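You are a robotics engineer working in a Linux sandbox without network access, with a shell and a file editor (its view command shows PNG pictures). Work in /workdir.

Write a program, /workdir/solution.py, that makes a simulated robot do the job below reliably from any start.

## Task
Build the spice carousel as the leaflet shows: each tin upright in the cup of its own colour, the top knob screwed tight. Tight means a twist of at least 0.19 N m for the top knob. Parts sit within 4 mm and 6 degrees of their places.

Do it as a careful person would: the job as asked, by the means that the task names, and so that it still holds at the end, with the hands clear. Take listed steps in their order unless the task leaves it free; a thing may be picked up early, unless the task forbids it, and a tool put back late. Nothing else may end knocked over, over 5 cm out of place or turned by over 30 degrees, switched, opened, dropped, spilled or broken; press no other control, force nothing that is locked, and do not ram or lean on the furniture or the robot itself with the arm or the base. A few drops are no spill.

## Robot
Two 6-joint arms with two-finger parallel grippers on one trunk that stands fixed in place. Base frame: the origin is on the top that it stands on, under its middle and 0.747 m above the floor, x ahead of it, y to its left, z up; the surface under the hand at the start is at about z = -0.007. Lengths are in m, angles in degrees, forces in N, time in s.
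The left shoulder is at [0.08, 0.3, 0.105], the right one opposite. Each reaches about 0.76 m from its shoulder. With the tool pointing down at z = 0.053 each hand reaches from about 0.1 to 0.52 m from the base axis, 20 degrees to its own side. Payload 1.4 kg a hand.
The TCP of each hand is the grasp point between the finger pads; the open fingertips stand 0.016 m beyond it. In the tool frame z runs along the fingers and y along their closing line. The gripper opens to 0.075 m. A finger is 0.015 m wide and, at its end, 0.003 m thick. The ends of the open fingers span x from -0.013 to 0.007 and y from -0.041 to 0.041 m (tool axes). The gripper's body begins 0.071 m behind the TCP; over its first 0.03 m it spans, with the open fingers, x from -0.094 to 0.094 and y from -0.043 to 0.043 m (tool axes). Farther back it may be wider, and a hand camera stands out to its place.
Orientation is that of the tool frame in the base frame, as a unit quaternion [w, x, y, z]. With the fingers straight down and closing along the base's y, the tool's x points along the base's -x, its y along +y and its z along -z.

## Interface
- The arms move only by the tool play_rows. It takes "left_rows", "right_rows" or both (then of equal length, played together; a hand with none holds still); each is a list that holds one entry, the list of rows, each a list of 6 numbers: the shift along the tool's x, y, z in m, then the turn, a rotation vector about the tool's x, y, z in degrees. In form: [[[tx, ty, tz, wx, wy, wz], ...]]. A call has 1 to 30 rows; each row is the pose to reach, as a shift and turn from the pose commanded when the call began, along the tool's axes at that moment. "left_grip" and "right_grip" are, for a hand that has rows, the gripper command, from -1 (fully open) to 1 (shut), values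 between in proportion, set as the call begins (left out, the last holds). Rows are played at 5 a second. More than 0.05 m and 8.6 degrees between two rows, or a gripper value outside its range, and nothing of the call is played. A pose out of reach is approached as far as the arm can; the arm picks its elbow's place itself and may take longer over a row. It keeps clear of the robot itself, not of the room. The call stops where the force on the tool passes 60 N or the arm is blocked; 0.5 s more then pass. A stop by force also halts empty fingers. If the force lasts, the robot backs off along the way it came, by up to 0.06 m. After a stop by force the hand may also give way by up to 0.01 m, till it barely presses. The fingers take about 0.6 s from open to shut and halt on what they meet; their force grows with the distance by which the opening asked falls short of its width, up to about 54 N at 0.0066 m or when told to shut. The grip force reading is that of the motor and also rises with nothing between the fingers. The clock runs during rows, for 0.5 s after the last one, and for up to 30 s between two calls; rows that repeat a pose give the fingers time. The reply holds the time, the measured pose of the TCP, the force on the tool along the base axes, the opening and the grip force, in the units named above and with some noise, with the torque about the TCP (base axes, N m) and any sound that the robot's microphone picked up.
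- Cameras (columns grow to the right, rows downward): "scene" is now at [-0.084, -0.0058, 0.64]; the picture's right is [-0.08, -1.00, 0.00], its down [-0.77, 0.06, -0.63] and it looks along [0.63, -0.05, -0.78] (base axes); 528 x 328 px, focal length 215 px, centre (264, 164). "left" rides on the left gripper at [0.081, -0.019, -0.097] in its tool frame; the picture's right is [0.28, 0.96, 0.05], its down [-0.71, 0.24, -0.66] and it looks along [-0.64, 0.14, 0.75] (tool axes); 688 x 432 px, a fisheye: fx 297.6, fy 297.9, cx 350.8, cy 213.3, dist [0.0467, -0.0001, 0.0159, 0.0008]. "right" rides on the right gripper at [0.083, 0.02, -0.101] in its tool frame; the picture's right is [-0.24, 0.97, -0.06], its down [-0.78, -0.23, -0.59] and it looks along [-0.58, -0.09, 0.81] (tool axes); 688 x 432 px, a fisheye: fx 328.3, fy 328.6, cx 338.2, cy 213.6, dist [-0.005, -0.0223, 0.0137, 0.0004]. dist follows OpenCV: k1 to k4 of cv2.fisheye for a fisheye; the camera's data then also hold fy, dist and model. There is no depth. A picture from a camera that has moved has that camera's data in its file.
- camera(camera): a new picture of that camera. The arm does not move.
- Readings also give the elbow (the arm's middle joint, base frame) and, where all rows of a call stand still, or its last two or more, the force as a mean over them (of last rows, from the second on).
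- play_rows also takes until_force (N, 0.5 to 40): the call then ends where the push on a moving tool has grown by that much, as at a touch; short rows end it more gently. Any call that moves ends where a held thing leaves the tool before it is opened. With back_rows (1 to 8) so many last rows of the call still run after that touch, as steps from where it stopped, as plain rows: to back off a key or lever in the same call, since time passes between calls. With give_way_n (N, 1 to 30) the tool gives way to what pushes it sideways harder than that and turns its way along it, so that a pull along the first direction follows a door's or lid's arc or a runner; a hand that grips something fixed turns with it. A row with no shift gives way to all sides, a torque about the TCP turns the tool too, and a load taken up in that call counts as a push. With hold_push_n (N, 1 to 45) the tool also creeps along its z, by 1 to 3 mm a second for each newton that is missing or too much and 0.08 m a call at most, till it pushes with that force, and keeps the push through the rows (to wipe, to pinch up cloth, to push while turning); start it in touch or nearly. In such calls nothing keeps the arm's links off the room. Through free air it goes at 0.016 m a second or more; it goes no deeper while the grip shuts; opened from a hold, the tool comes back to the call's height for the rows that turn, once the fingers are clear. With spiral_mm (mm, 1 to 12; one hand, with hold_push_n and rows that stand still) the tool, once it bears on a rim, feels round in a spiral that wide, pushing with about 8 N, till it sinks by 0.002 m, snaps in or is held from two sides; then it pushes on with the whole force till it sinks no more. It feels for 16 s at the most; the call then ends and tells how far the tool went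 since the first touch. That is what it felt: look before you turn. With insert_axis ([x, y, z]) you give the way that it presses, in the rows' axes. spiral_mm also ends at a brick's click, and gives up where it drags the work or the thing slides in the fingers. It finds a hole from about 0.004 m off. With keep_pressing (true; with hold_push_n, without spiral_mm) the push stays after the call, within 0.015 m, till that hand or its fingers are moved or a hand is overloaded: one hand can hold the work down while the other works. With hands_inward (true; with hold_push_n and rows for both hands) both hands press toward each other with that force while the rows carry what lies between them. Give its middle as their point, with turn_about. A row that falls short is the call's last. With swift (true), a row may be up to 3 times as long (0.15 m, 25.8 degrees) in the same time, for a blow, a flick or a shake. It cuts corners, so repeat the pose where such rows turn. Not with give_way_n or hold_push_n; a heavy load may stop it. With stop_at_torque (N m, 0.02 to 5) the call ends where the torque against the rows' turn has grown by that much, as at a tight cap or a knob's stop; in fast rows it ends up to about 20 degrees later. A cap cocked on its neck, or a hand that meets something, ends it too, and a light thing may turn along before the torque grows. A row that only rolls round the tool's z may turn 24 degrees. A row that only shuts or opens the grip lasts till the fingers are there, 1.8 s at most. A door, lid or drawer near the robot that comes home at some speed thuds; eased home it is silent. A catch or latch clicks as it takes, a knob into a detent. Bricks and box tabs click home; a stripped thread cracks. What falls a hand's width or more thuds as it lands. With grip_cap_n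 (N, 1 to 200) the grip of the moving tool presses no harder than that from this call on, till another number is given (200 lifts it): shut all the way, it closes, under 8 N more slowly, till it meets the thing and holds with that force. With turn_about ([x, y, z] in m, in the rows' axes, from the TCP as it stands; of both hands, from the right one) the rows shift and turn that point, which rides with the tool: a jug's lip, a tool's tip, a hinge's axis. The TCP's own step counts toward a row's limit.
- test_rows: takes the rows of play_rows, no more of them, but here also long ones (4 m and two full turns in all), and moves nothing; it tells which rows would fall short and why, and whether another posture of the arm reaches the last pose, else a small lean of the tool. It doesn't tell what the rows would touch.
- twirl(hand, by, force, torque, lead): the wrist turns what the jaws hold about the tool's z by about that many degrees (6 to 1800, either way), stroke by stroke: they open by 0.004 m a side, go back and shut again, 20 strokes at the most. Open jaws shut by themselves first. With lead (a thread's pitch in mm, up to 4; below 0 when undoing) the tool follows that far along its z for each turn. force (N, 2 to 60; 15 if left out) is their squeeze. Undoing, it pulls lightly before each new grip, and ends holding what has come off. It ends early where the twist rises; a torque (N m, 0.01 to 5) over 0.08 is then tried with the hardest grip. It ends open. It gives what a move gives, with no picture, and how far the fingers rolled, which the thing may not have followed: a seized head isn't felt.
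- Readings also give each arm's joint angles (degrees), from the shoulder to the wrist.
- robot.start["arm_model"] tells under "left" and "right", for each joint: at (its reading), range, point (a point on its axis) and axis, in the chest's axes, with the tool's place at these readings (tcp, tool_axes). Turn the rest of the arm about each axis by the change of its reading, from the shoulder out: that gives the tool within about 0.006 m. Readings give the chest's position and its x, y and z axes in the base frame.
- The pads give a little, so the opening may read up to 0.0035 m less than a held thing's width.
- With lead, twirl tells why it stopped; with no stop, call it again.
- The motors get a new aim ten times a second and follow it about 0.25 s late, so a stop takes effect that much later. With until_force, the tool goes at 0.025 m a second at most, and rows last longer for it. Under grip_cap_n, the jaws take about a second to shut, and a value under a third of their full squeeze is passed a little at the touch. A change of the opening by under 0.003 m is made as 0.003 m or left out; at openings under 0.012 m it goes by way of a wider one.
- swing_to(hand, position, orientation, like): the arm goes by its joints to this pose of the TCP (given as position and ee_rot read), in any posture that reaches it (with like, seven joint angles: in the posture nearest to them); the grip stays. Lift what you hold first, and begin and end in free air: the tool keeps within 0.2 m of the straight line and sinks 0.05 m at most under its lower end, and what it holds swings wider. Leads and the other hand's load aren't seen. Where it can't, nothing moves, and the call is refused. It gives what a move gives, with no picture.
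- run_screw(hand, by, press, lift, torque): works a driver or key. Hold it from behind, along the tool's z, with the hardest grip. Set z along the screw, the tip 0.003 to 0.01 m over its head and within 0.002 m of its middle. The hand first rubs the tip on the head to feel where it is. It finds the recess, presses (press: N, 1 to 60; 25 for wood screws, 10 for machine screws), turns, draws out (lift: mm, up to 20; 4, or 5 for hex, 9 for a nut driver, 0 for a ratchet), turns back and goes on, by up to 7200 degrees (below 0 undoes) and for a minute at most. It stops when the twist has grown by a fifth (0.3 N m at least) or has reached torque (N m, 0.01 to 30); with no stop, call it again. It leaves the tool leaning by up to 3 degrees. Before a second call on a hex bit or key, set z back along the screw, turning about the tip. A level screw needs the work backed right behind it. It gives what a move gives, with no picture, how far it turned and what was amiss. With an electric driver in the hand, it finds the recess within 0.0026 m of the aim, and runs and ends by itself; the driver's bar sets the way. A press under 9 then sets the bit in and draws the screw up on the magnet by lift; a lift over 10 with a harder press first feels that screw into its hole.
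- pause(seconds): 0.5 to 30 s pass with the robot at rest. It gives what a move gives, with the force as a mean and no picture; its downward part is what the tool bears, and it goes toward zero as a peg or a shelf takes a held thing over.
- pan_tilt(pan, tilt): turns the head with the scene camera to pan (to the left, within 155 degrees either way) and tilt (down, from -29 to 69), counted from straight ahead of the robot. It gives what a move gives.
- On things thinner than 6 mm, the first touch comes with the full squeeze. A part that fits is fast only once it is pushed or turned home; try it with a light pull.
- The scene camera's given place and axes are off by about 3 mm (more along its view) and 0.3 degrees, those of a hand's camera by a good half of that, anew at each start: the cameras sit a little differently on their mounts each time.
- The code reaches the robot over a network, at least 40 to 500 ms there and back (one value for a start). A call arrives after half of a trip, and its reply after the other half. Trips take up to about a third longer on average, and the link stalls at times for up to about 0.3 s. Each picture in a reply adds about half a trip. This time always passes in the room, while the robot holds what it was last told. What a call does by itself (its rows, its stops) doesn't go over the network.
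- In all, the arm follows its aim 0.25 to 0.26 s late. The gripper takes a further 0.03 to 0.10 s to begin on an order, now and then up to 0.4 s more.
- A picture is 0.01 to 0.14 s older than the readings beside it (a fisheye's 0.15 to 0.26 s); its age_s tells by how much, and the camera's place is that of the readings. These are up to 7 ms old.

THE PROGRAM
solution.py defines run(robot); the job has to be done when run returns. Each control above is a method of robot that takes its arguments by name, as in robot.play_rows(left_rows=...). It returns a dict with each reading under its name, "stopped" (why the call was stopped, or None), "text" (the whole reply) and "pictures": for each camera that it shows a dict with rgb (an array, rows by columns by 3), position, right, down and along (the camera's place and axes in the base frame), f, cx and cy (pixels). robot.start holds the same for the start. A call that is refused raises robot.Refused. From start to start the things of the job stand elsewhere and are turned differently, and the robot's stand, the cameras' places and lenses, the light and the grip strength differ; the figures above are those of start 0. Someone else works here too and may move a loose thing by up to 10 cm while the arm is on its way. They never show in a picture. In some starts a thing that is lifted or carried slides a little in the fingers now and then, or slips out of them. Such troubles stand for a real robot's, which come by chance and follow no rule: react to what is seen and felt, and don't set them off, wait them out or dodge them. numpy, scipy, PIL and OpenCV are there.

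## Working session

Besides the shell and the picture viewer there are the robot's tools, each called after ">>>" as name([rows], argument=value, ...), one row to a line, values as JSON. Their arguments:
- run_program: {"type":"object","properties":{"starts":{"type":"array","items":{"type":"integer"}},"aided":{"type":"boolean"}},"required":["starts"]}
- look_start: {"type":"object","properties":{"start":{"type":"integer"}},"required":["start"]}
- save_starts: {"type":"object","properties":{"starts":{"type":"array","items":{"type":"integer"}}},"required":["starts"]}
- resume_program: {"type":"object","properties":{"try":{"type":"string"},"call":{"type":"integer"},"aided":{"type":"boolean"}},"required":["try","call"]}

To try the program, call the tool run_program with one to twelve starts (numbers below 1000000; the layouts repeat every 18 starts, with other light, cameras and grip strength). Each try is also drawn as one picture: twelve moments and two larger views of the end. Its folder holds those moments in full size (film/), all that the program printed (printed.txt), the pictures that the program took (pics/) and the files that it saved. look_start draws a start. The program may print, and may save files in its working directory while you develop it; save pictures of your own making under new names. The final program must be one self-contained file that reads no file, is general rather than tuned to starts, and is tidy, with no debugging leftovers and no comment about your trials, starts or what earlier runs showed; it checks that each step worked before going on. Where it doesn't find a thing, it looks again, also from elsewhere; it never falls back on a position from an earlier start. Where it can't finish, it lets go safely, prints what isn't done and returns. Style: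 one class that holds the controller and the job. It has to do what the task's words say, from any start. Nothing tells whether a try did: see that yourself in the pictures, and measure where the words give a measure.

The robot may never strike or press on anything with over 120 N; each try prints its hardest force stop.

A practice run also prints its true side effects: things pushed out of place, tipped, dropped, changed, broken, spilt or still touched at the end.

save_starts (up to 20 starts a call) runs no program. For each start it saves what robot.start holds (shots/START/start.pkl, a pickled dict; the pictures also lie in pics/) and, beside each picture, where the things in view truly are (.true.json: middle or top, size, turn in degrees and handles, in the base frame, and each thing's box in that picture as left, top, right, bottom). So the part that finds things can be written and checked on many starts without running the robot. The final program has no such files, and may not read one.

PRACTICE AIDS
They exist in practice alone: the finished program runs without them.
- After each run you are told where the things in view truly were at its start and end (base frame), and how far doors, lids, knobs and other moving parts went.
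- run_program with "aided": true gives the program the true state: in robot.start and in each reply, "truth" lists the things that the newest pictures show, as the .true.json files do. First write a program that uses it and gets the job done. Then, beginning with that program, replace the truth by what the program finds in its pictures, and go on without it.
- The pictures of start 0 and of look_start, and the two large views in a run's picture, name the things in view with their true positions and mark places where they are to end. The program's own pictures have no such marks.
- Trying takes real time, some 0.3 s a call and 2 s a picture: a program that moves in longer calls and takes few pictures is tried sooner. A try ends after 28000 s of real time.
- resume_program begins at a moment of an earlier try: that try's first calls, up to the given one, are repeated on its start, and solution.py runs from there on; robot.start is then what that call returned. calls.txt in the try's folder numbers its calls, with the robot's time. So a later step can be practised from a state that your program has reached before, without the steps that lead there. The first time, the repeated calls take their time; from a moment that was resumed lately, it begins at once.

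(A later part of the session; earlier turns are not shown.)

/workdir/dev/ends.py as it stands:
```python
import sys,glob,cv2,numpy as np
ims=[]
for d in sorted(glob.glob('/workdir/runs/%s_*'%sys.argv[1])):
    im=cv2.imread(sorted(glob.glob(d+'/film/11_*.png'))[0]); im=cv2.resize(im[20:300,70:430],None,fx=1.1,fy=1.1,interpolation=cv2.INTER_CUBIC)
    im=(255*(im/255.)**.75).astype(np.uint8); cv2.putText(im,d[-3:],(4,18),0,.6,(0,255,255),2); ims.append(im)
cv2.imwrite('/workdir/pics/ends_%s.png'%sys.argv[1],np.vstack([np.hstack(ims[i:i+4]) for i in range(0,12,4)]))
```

View /workdir/pics/ends_071.png

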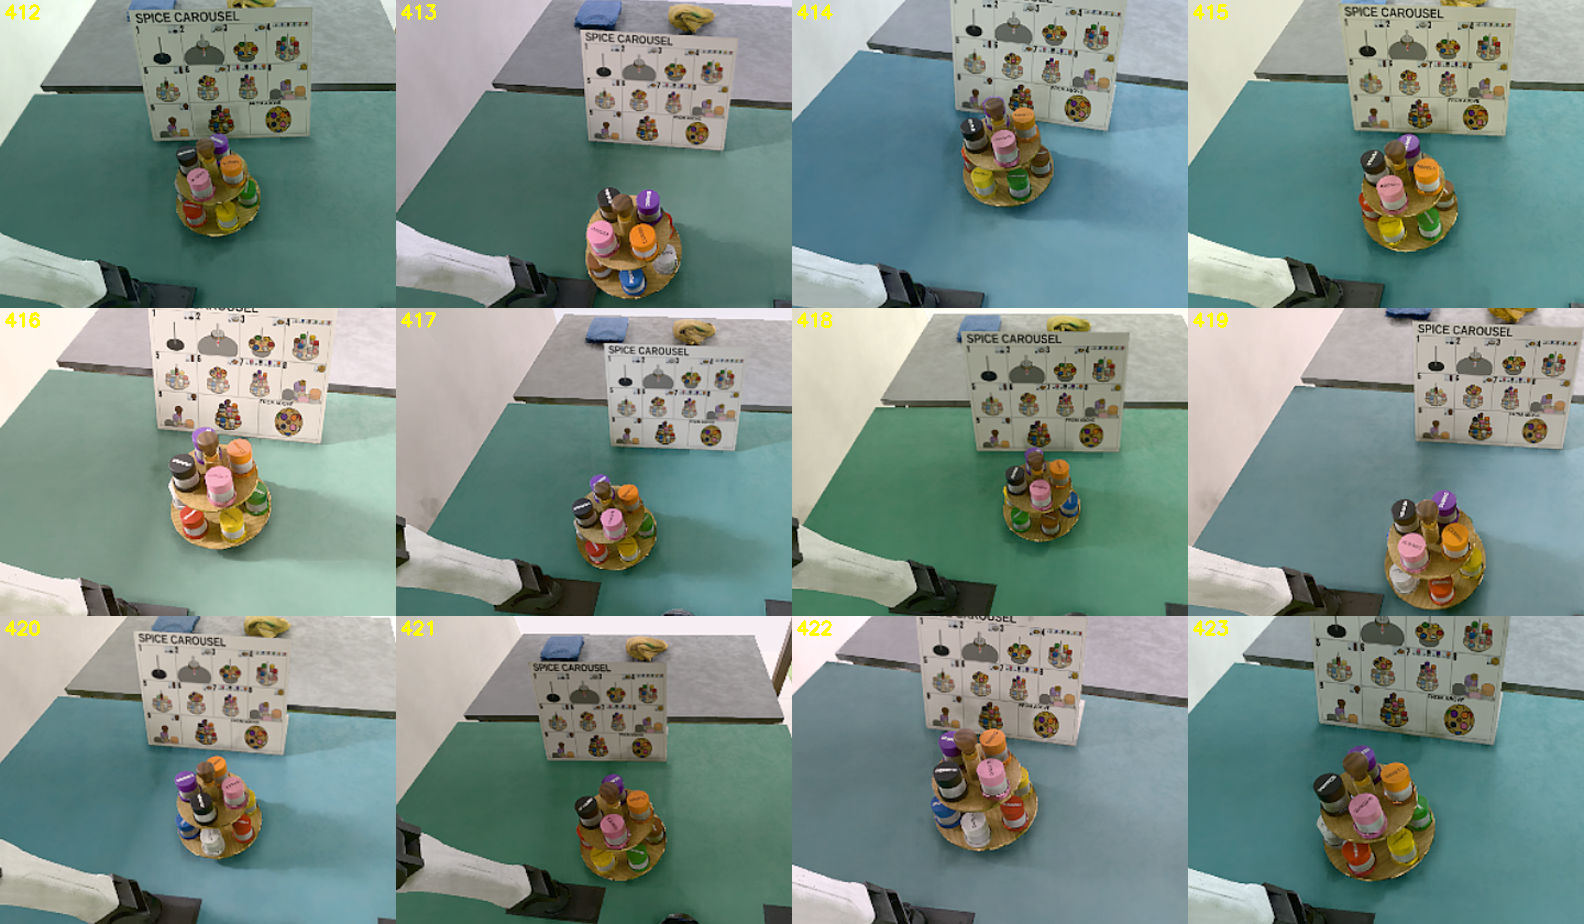

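>>> run_program(starts=[424,425,426,427,428,429])

```text
start 424: the program ran to its end; ended at 1555 s after 830 calls; force stops 0; side effects: none; picture: runs/072_start424/film.png
truly, at the start (base frame, m): carousel base middle [0.17, 0.018, 0.096], turned -122.0 degrees; ball race middle [0.51, -0.114, -0.002], turned 57.0 degrees; paprika tin middle [0.525, -0.416, 0.02], turned -88.0 degrees; turmeric tin middle [0.275, -0.515, 0.02], turned 124.0 degrees; oregano tin middle [0.133, -0.186, 0.02], turned 110.0 degrees; cinnamon tin middle [0.373, -0.327, 0.02], turned -178.0 degrees; poppy tin middle [0.402, -0.454, 0.02], turned -10.0 degrees; garlic tin middle [0.085, -0.563, 0.02], turned 149.0 degrees; large turntable middle [0.248, 0.304, 0.01], turned 85.0 degrees; cumin tin middle [0.287, -0.292, 0.02], turned -170.0 degrees; pepper tin middle [0.51, -0.197, 0.02], turned 40.0 degrees; ginger tin middle [0.457, -0.267, 0.02], turned -135.0 degrees; small turntable middle [0.448, 0.014, 0.021], turned -95.0 degrees; spacer column middle [0.28, -0.178, 0.021], turned 15.0 degrees; brass collar middle [0.337, -0.206, -0.002], turned -147.0 degrees; top knob middle [0.41, -0.138, 0.009], turned 148.0 degrees
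truly, at the end (base frame, m): paprika tin middle [0.246, 0.008, 0.057], turned -8.0 degrees; turmeric tin middle [0.22, 0.08, 0.057], turned -83.0 degrees; oregano tin middle [0.144, 0.093, 0.057], turned 118.0 degrees; cinnamon tin middle [0.095, 0.034, 0.057], turned -109.0 degrees; poppy tin middle [0.123, -0.038, 0.057], turned 140.0 degrees; large turntable middle [0.171, 0.021, 0.041], turned -40.0 degrees; cumin tin middle [0.178, -0.031, 0.151], turned -101.0 degrees; sumac tin middle [0.222, 0.028, 0.151], turned 150.0 degrees; pepper tin middle [0.163, 0.072, 0.151], turned 109.0 degrees; ginger tin middle [0.119, 0.015, 0.151], turned -106.0 degrees; small turntable middle [0.171, 0.021, 0.145], turned -127.0 degrees; brass collar middle [0.171, 0.022, 0.18], turned -118.0 degrees; top knob middle [0.171, 0.021, 0.206], turned 97.0 degrees
Trying again: a pose was out of reach
Trying again: the turmeric is not where it was
The carousel is built. The knob was tightened with 0.46 N m.

start 425: the program ran to its end; ended at 1860 s after 809 calls; force stops 0; side effects: none; picture: runs/072_start425/film.png
truly, at the start (base frame, m): carousel base middle [0.272, 0.117, 0.092], turned -94.0 degrees; ball race middle [0.513, 0.041, -0.003], turned 137.0 degrees; paprika tin middle [0.487, 0.138, 0.018], turned 178.0 degrees; turmeric tin middle [0.253, -0.167, 0.018], turned 160.0 degrees; oregano tin middle [0.477, -0.04, 0.018], turned 119.0 degrees; cinnamon tin middle [0.523, -0.165, 0.018], turned 169.0 degrees; poppy tin middle [0.4, -0.103, 0.018], turned 83.0 degrees; garlic tin middle [0.33, -0.057, 0.018], turned 162.0 degrees; large turntable middle [0.212, 0.493, 0.009], turned 17.0 degrees; cumin tin middle [0.153, -0.214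, 0.018], turned 52.0 degrees; sumac tin middle [0.342, -0.404, 0.018], turned -30.0 degrees; pepper tin middle [0.423, 0.169, 0.018], turned 134.0 degrees; ginger tin middle [0.431, -0.184, 0.018], turned 126.0 degrees; small turntable middle [0.451, 0.345, 0.019], turned -90.0 degrees; spacer column middle [0.43, 0.002, 0.019], turned 100.0 degrees; brass collar middle [0.186, -0.049, -0.003], turned 176.0 degrees
truly, at the end (base frame, m): paprika tin middle [0.239, 0.053, 0.054], turned 147.0 degrees; turmeric tin middle [0.312, 0.054, 0.054], turned 159.0 degrees; poppy tin middle [0.235, 0.18, 0.054], turned 81.0 degrees; garlic tin middle [0.2, 0.115, 0.054], turned -149.0 degrees; large turntable middle [0.274, 0.117, 0.038], turned -148.0 degrees; cumin tin middle [0.266, 0.067, 0.144], turned 174.0 degrees; sumac tin middle [0.324, 0.109, 0.144], turned 7.0 degrees; pepper tin middle [0.282, 0.167, 0.144], turned 120.0 degrees; ginger tin middle [0.224, 0.125, 0.144], turned 124.0 degrees; small turntable middle [0.274, 0.117, 0.139], turned -143.0 degrees; brass collar middle [0.274, 0.117, 0.173], turned -165.0 degrees; top knob middle [0.274, 0.117, 0.198], turned 119.0 degrees
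Trying again: stopped in row 8 (left hand): the held thing left the tool; the commanded pose is now the measured one
Trying again: the cumin is not in the hand
Trying again: the sumac catches on its way down
The carousel is built. The knob was tightened with 0.44 N m.

start 426: the program ran to its end; ended at 1805 s after 801 calls; force stops 0; side effects: none; picture: runs/072_start426/film.png
truly, at the start (base frame, m): carousel base middle [0.291, 0.127, 0.101], turned -102.0 degrees; ball race middle [0.393, -0.251, 0.004], turned -5.0 degrees; paprika tin middle [0.369, -0.028, 0.026], turned -94.0 degrees; turmeric tin middle [0.247, -0.344, 0.026], turned -15.0 degrees; oregano tin middle [0.434, -0.048, 0.026], turned 104.0 degrees; cinnamon tin middle [0.205, -0.188, 0.026], turned 16.0 degrees; poppy tin middle [0.42, 0.02, 0.026], turned -86.0 degrees; garlic tin middle [0.291, 0.313, 0.026], turned 152.0 degrees; large turntable middle [0.32, 0.542, 0.016], turned -108.0 degrees; cumin tin middle [0.459, 0.129, 0.026], turned 56.0 degrees; sumac tin middle [0.16, 0.17, 0.026], turned -54.0 degrees; pepper tin middle [0.199, -0.023, 0.026], turned -99.0 degrees; ginger tin middle [0.325, -0.167, 0.026], turned 18.0 degrees; small turntable middle [0.421, 0.326, 0.026], turned -78.0 degrees; spacer column middle [0.386, -0.188, 0.026], turned 160.0 degrees; brass collar middle [0.278, 0.012, 0.004], turned 174.0 degrees
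truly, at the end (base frame, m): paprika tin middle [0.218, 0.104, 0.062], turned -162.0 degrees; turmeric tin middle [0.273, 0.053, 0.062], turned 26.0 degrees; poppy tin middle [0.306, 0.2, 0.062], turned -63.0 degrees; garlic tin middle [0.234, 0.177, 0.062], turned -177.0 degrees; large turntable middle [0.29, 0.126, 0.047], turned 167.0 degrees; cumin tin middle [0.307, 0.078, 0.155], turned 79.0 degrees; sumac tin middle [0.339, 0.143, 0.155], turned -21.0 degrees; pepper tin middle [0.273, 0.175, 0.155], turned -77.0 degrees; ginger tin middle [0.241, 0.109, 0.155], turned 61.0 degrees; small turntable middle [0.29, 0.126, 0.15], turned -115.0 degrees; spacer column middle [0.29, 0.126, 0.093], turned -170.0 degrees; brass collar middle [0.29, 0.126, 0.184], turned -175.0 degrees; top knob middle [0.29, 0.126, 0.21], turned -57.0 degrees
Trying again: something has been moved
The carousel is built. The knob was tightened with 0.50 N m.

start 427: the program ran to its end; ended at 1409 s after 743 calls; force stops 0; side effects: none; picture: runs/072_start427/film.png
truly, at the start (base frame, m): carousel base middle [0.336, 0.189, 0.089], turned -111.0 degrees; ball race middle [0.219, 0.283, 0.0], turned 0.0 degrees; paprika tin middle [0.153, -0.266, 0.02], turned 151.0 degrees; turmeric tin middle [0.351, -0.1, 0.02], turned 97.0 degrees; oregano tin middle [0.44, -0.034, 0.02], turned 84.0 degrees; cinnamon tin middle [0.235, 0.387, 0.02], turned -7.0 degrees; poppy tin middle [0.27, 0.023, 0.02], turned 117.0 degrees; garlic tin middle [0.427, 0.032, 0.02], turned 58.0 degrees; large turntable middle [0.478, 0.529, 0.011], turned 70.0 degrees; cumin tin middle [0.358, 0.01, 0.02], turned -110.0 degrees; sumac tin middle [0.428, -0.115, 0.02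], turned -167.0 degrees; pepper tin middle [0.492, 0.141, 0.02], turned 74.0 degrees; ginger tin middle [0.209, 0.144, 0.02], turned 36.0 degrees; small turntable middle [0.459, 0.319, 0.021], turned -106.0 degrees; spacer column middle [0.176, -0.023, 0.021], turned 30.0 degrees; brass collar middle [0.493, 0.22, 0.0], turned -65.0 degrees
truly, at the end (base frame, m): turmeric tin middle [0.309, 0.261, 0.054], turned 91.0 degrees; oregano tin middle [0.26, 0.211, 0.054], turned 128.0 degrees; cinnamon tin middle [0.28, 0.145, 0.054], turned -114.0 degrees; poppy tin middle [0.346, 0.128, 0.054], turned 141.0 degrees; large turntable middle [0.328, 0.194, 0.039], turned 16.0 degrees; cumin tin middle [0.338, 0.149, 0.139], turned -118.0 degrees; sumac tin middle [0.375, 0.204, 0.139], turned -105.0 degrees; pepper tin middle [0.319, 0.24, 0.139], turned 6.0 degrees; ginger tin middle [0.281, 0.184, 0.139], turned 29.0 degrees; small turntable middle [0.328, 0.194, 0.134], turned -123.0 degrees; brass collar middle [0.328, 0.194, 0.165], turned -52.0 degrees; top knob middle [0.328, 0.194, 0.189], turned -166.0 degrees
The carousel is built. The knob was tightened with 0.41 N m.

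start 428: the program ran to its end; ended at 1521 s after 798 calls; force stops 0; side effects: none; picture: runs/072_start428/film.png
truly, at the start (base frame, m): carousel base middle [0.276, 0.157, 0.102], turned -77.0 degrees; ball race middle [0.095, 0.171, 0.003], turned 152.0 degrees; paprika tin middle [0.446, 0.124, 0.025], turned -160.0 degrees; turmeric tin middle [0.221, -0.074, 0.025], turned -44.0 degrees; oregano tin middle [0.284, -0.188, 0.025], turned -102.0 degrees; cinnamon tin middle [0.097, 0.082, 0.025], turned 71.0 degrees; poppy tin middle [0.424, -0.172, 0.025], turned 160.0 degrees; garlic tin middle [0.218, 0.05, 0.025], turned -54.0 degrees; large turntable middle [0.225, 0.494, 0.015], turned 15.0 degrees; cumin tin middle [0.337, -0.049, 0.025], turned 176.0 degrees; sumac tin middle [0.396, 0.246, 0.025], turned -96.0 degrees; pepper tin middle [0.452, 0.054, 0.025], turned 171.0 degrees; ginger tin middle [0.456, -0.033, 0.025], turned 4.0 degrees; small turntable middle [0.439, 0.417, 0.026], turned 99.0 degrees; spacer column middle [0.26, 0.294, 0.026], turned -38.0 degrees; brass collar middle [0.4, 0.108, 0.003], turned -166.0 degrees
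truly, at the end (base frame, m): paprika tin middle [0.328, 0.101, 0.062], turned -120.0 degrees; oregano tin middle [0.299, 0.23, 0.062], turned -62.0 degrees; cinnamon tin middle [0.222, 0.212, 0.062], turned 171.0 degrees; poppy tin middle [0.2, 0.139, 0.062], turned -131.0 degrees; garlic tin middle [0.253, 0.083, 0.062], turned -14.0 degrees; large turntable middle [0.276, 0.157, 0.046], turned -77.0 degrees; cumin tin middle [0.278, 0.209, 0.157], turned 152.0 degrees; sumac tin middle [0.224, 0.157, 0.157], turned 153.0 degrees; pepper tin middle [0.274, 0.105, 0.157], turned 111.0 degrees; ginger tin middle [0.328, 0.155, 0.157], turned 34.0 degrees; small turntable middle [0.276, 0.156, 0.151], turned 43.0 degrees; brass collar middle [0.276, 0.157, 0.186], turned 124.0 degrees; top knob middle [0.276, 0.157, 0.213], turned -52.0 degrees
The carousel is built. The knob was tightened with 0.51 N m.

start 429: the program ran to its end; ended at 1803 s after 819 calls; force stops 0; side effects: none; picture: runs/072_start429/film.png
truly, at the start (base frame, m): carousel base middle [0.241, 0.351, 0.092], turned -81.0 degrees; ball race middle [0.411, 0.178, -0.002], turned -125.0 degrees; paprika tin middle [0.25, -0.078, 0.019], turned 21.0 degrees; turmeric tin middle [0.04, -0.131, 0.019], turned -62.0 degrees; oregano tin middle [0.394, -0.094, 0.019], turned -81.0 degrees; cinnamon tin middle [0.324, 0.028, 0.019], turned 60.0 degrees; poppy tin middle [0.208, 0.189, 0.019], turned 68.0 degrees; garlic tin middle [0.464, 0.044, 0.019], turned 141.0 degrees; large turntable middle [0.376, 0.57, 0.01], turned 163.0 degrees; cumin tin middle [0.456, -0.184, 0.019], turned 60.0 degrees; sumac tin middle [0.229, -0.305, 0.019], turned -10.0 degrees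; pepper tin middle [0.241, 0.084, 0.019], turned 7.0 degrees; ginger tin middle [0.381, -0.162, 0.019], turned 152.0 degrees; small turntable middle [0.464, 0.31, 0.019], turned -112.0 degrees; spacer column middle [0.212, 0.024, 0.019], turned 120.0 degrees; brass collar middle [0.399, 0.099, -0.002], turned -178.0 degrees
truly, at the end (base frame, m): paprika tin middle [0.167, 0.344, 0.054], turned 148.0 degrees; turmeric tin middle [0.21, 0.285, 0.054], turned -4.0 degrees; oregano tin middle [0.283, 0.292, 0.054], turned 7.0 degrees; garlic tin middle [0.197, 0.412, 0.054], turned 138.0 degrees; large turntable middle [0.24, 0.352, 0.039], turned 156.0 degrees; cumin tin middle [0.266, 0.31, 0.144], turned 69.0 degrees; sumac tin middle [0.282, 0.378, 0.144], turned 95.0 degrees; pepper tin middle [0.213, 0.395, 0.144], turned 45.0 degrees; ginger tin middle [0.197, 0.326, 0.144], turned -118.0 degrees; small turntable middle [0.24, 0.351, 0.139], turned -104.0 degrees; brass collar middle [0.24, 0.352, 0.172], turned -168.0 degrees; top knob middle [0.24, 0.352, 0.197], turned 19.0 degrees
Trying again: the ball race is not where it was
Trying again: stopped in row 9 (left hand): the held thing left the tool; the commanded pose is now the measured one
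Trying again: the ginger is not in the hand
The carousel is built. The knob was tightened with 0.38 N m.
```

```bash
cd /workdir; python dev/ends.py 072; cmp solution.py runs/072_start429/solution.py && cmp solution.py runs/071_start412/solution.py && echo same; grep -c "left the tool" runs/07[12]_*/printed.txt | grep -v ":0"; grep -c "not in the hand" runs/07[12]_*/printed.txt | grep -v ":0"; grep -ho "with 0\.[0-9]*" runs/07[12]_*/printed.txt | sort | sed -n '1p;$p'
```

```text
same
runs/071_start412/printed.txt:1
runs/071_start413/printed.txt:2
runs/071_start418/printed.txt:3
runs/071_start421/printed.txt:1
runs/072_start425/printed.txt:1
runs/072_start429/printed.txt:1
runs/071_start412/printed.txt:1
runs/071_start413/printed.txt:3
runs/071_start418/printed.txt:3
runs/071_start421/printed.txt:1
runs/072_start425/printed.txt:1
runs/072_start429/printed.txt:1
with 0.38
with 0.65Traceback (most recent call last):
  File "/workdir/dev/ends.py", line 6, in <module>
    cv2.imwrite('/workdir/pics/ends_%s.png'%sys.argv[1],np.vstack([np.hstack(ims[i:i+4]) for i in range(0,12,4)]))
                                                                   ~~~~~~~~~^^^^^^^^^^^^
    return _nx.concatenate(arrs, 1, dtype=dtype, casting=casting)
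           ~~~~~~~~~~~~~~~^^^^^^^^^^^^^^^^^^^^^^^^^^^^^^^^^^^^^^^
ValueError: need at least one array to concatenate
```

View /workdir/pics/ends_072.png

```text
The path /workdir/pics/ends_072.png does not exist. Please provide a valid path.
```

```bash
cd /workdir; sed -i 's/ims\[i:i+4\]) for i in range(0,12,4)/ims[i:i+3]) for i in range(0,len(ims),3)/' dev/ends.py; python dev/ends.py 072
```

```text
(no output)
```

View /workdir/pics/ends_072.png

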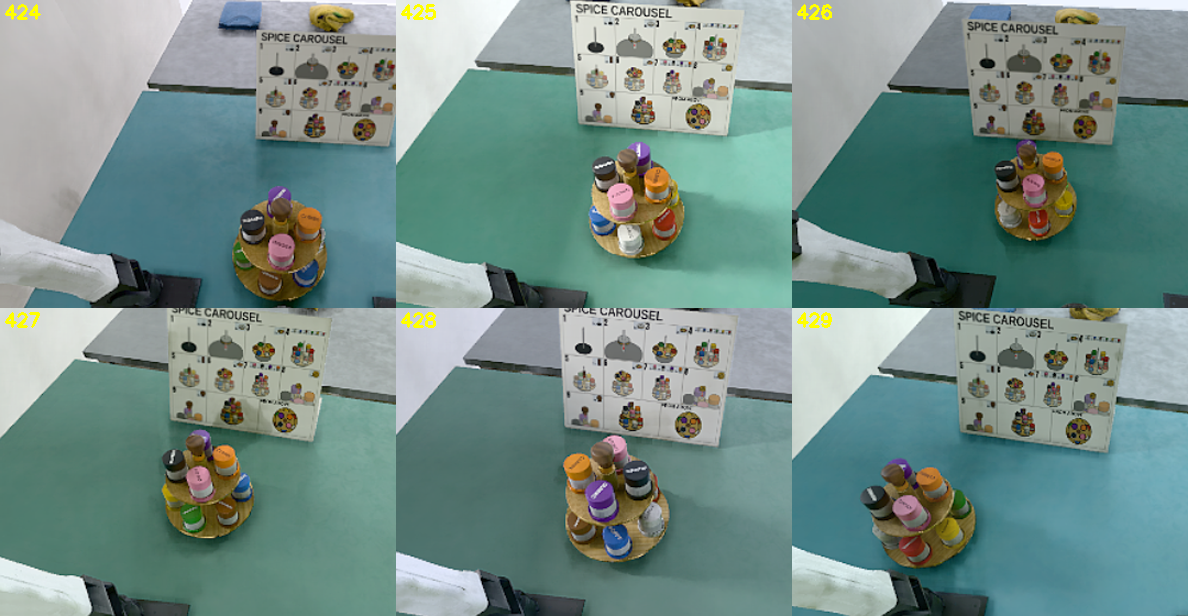

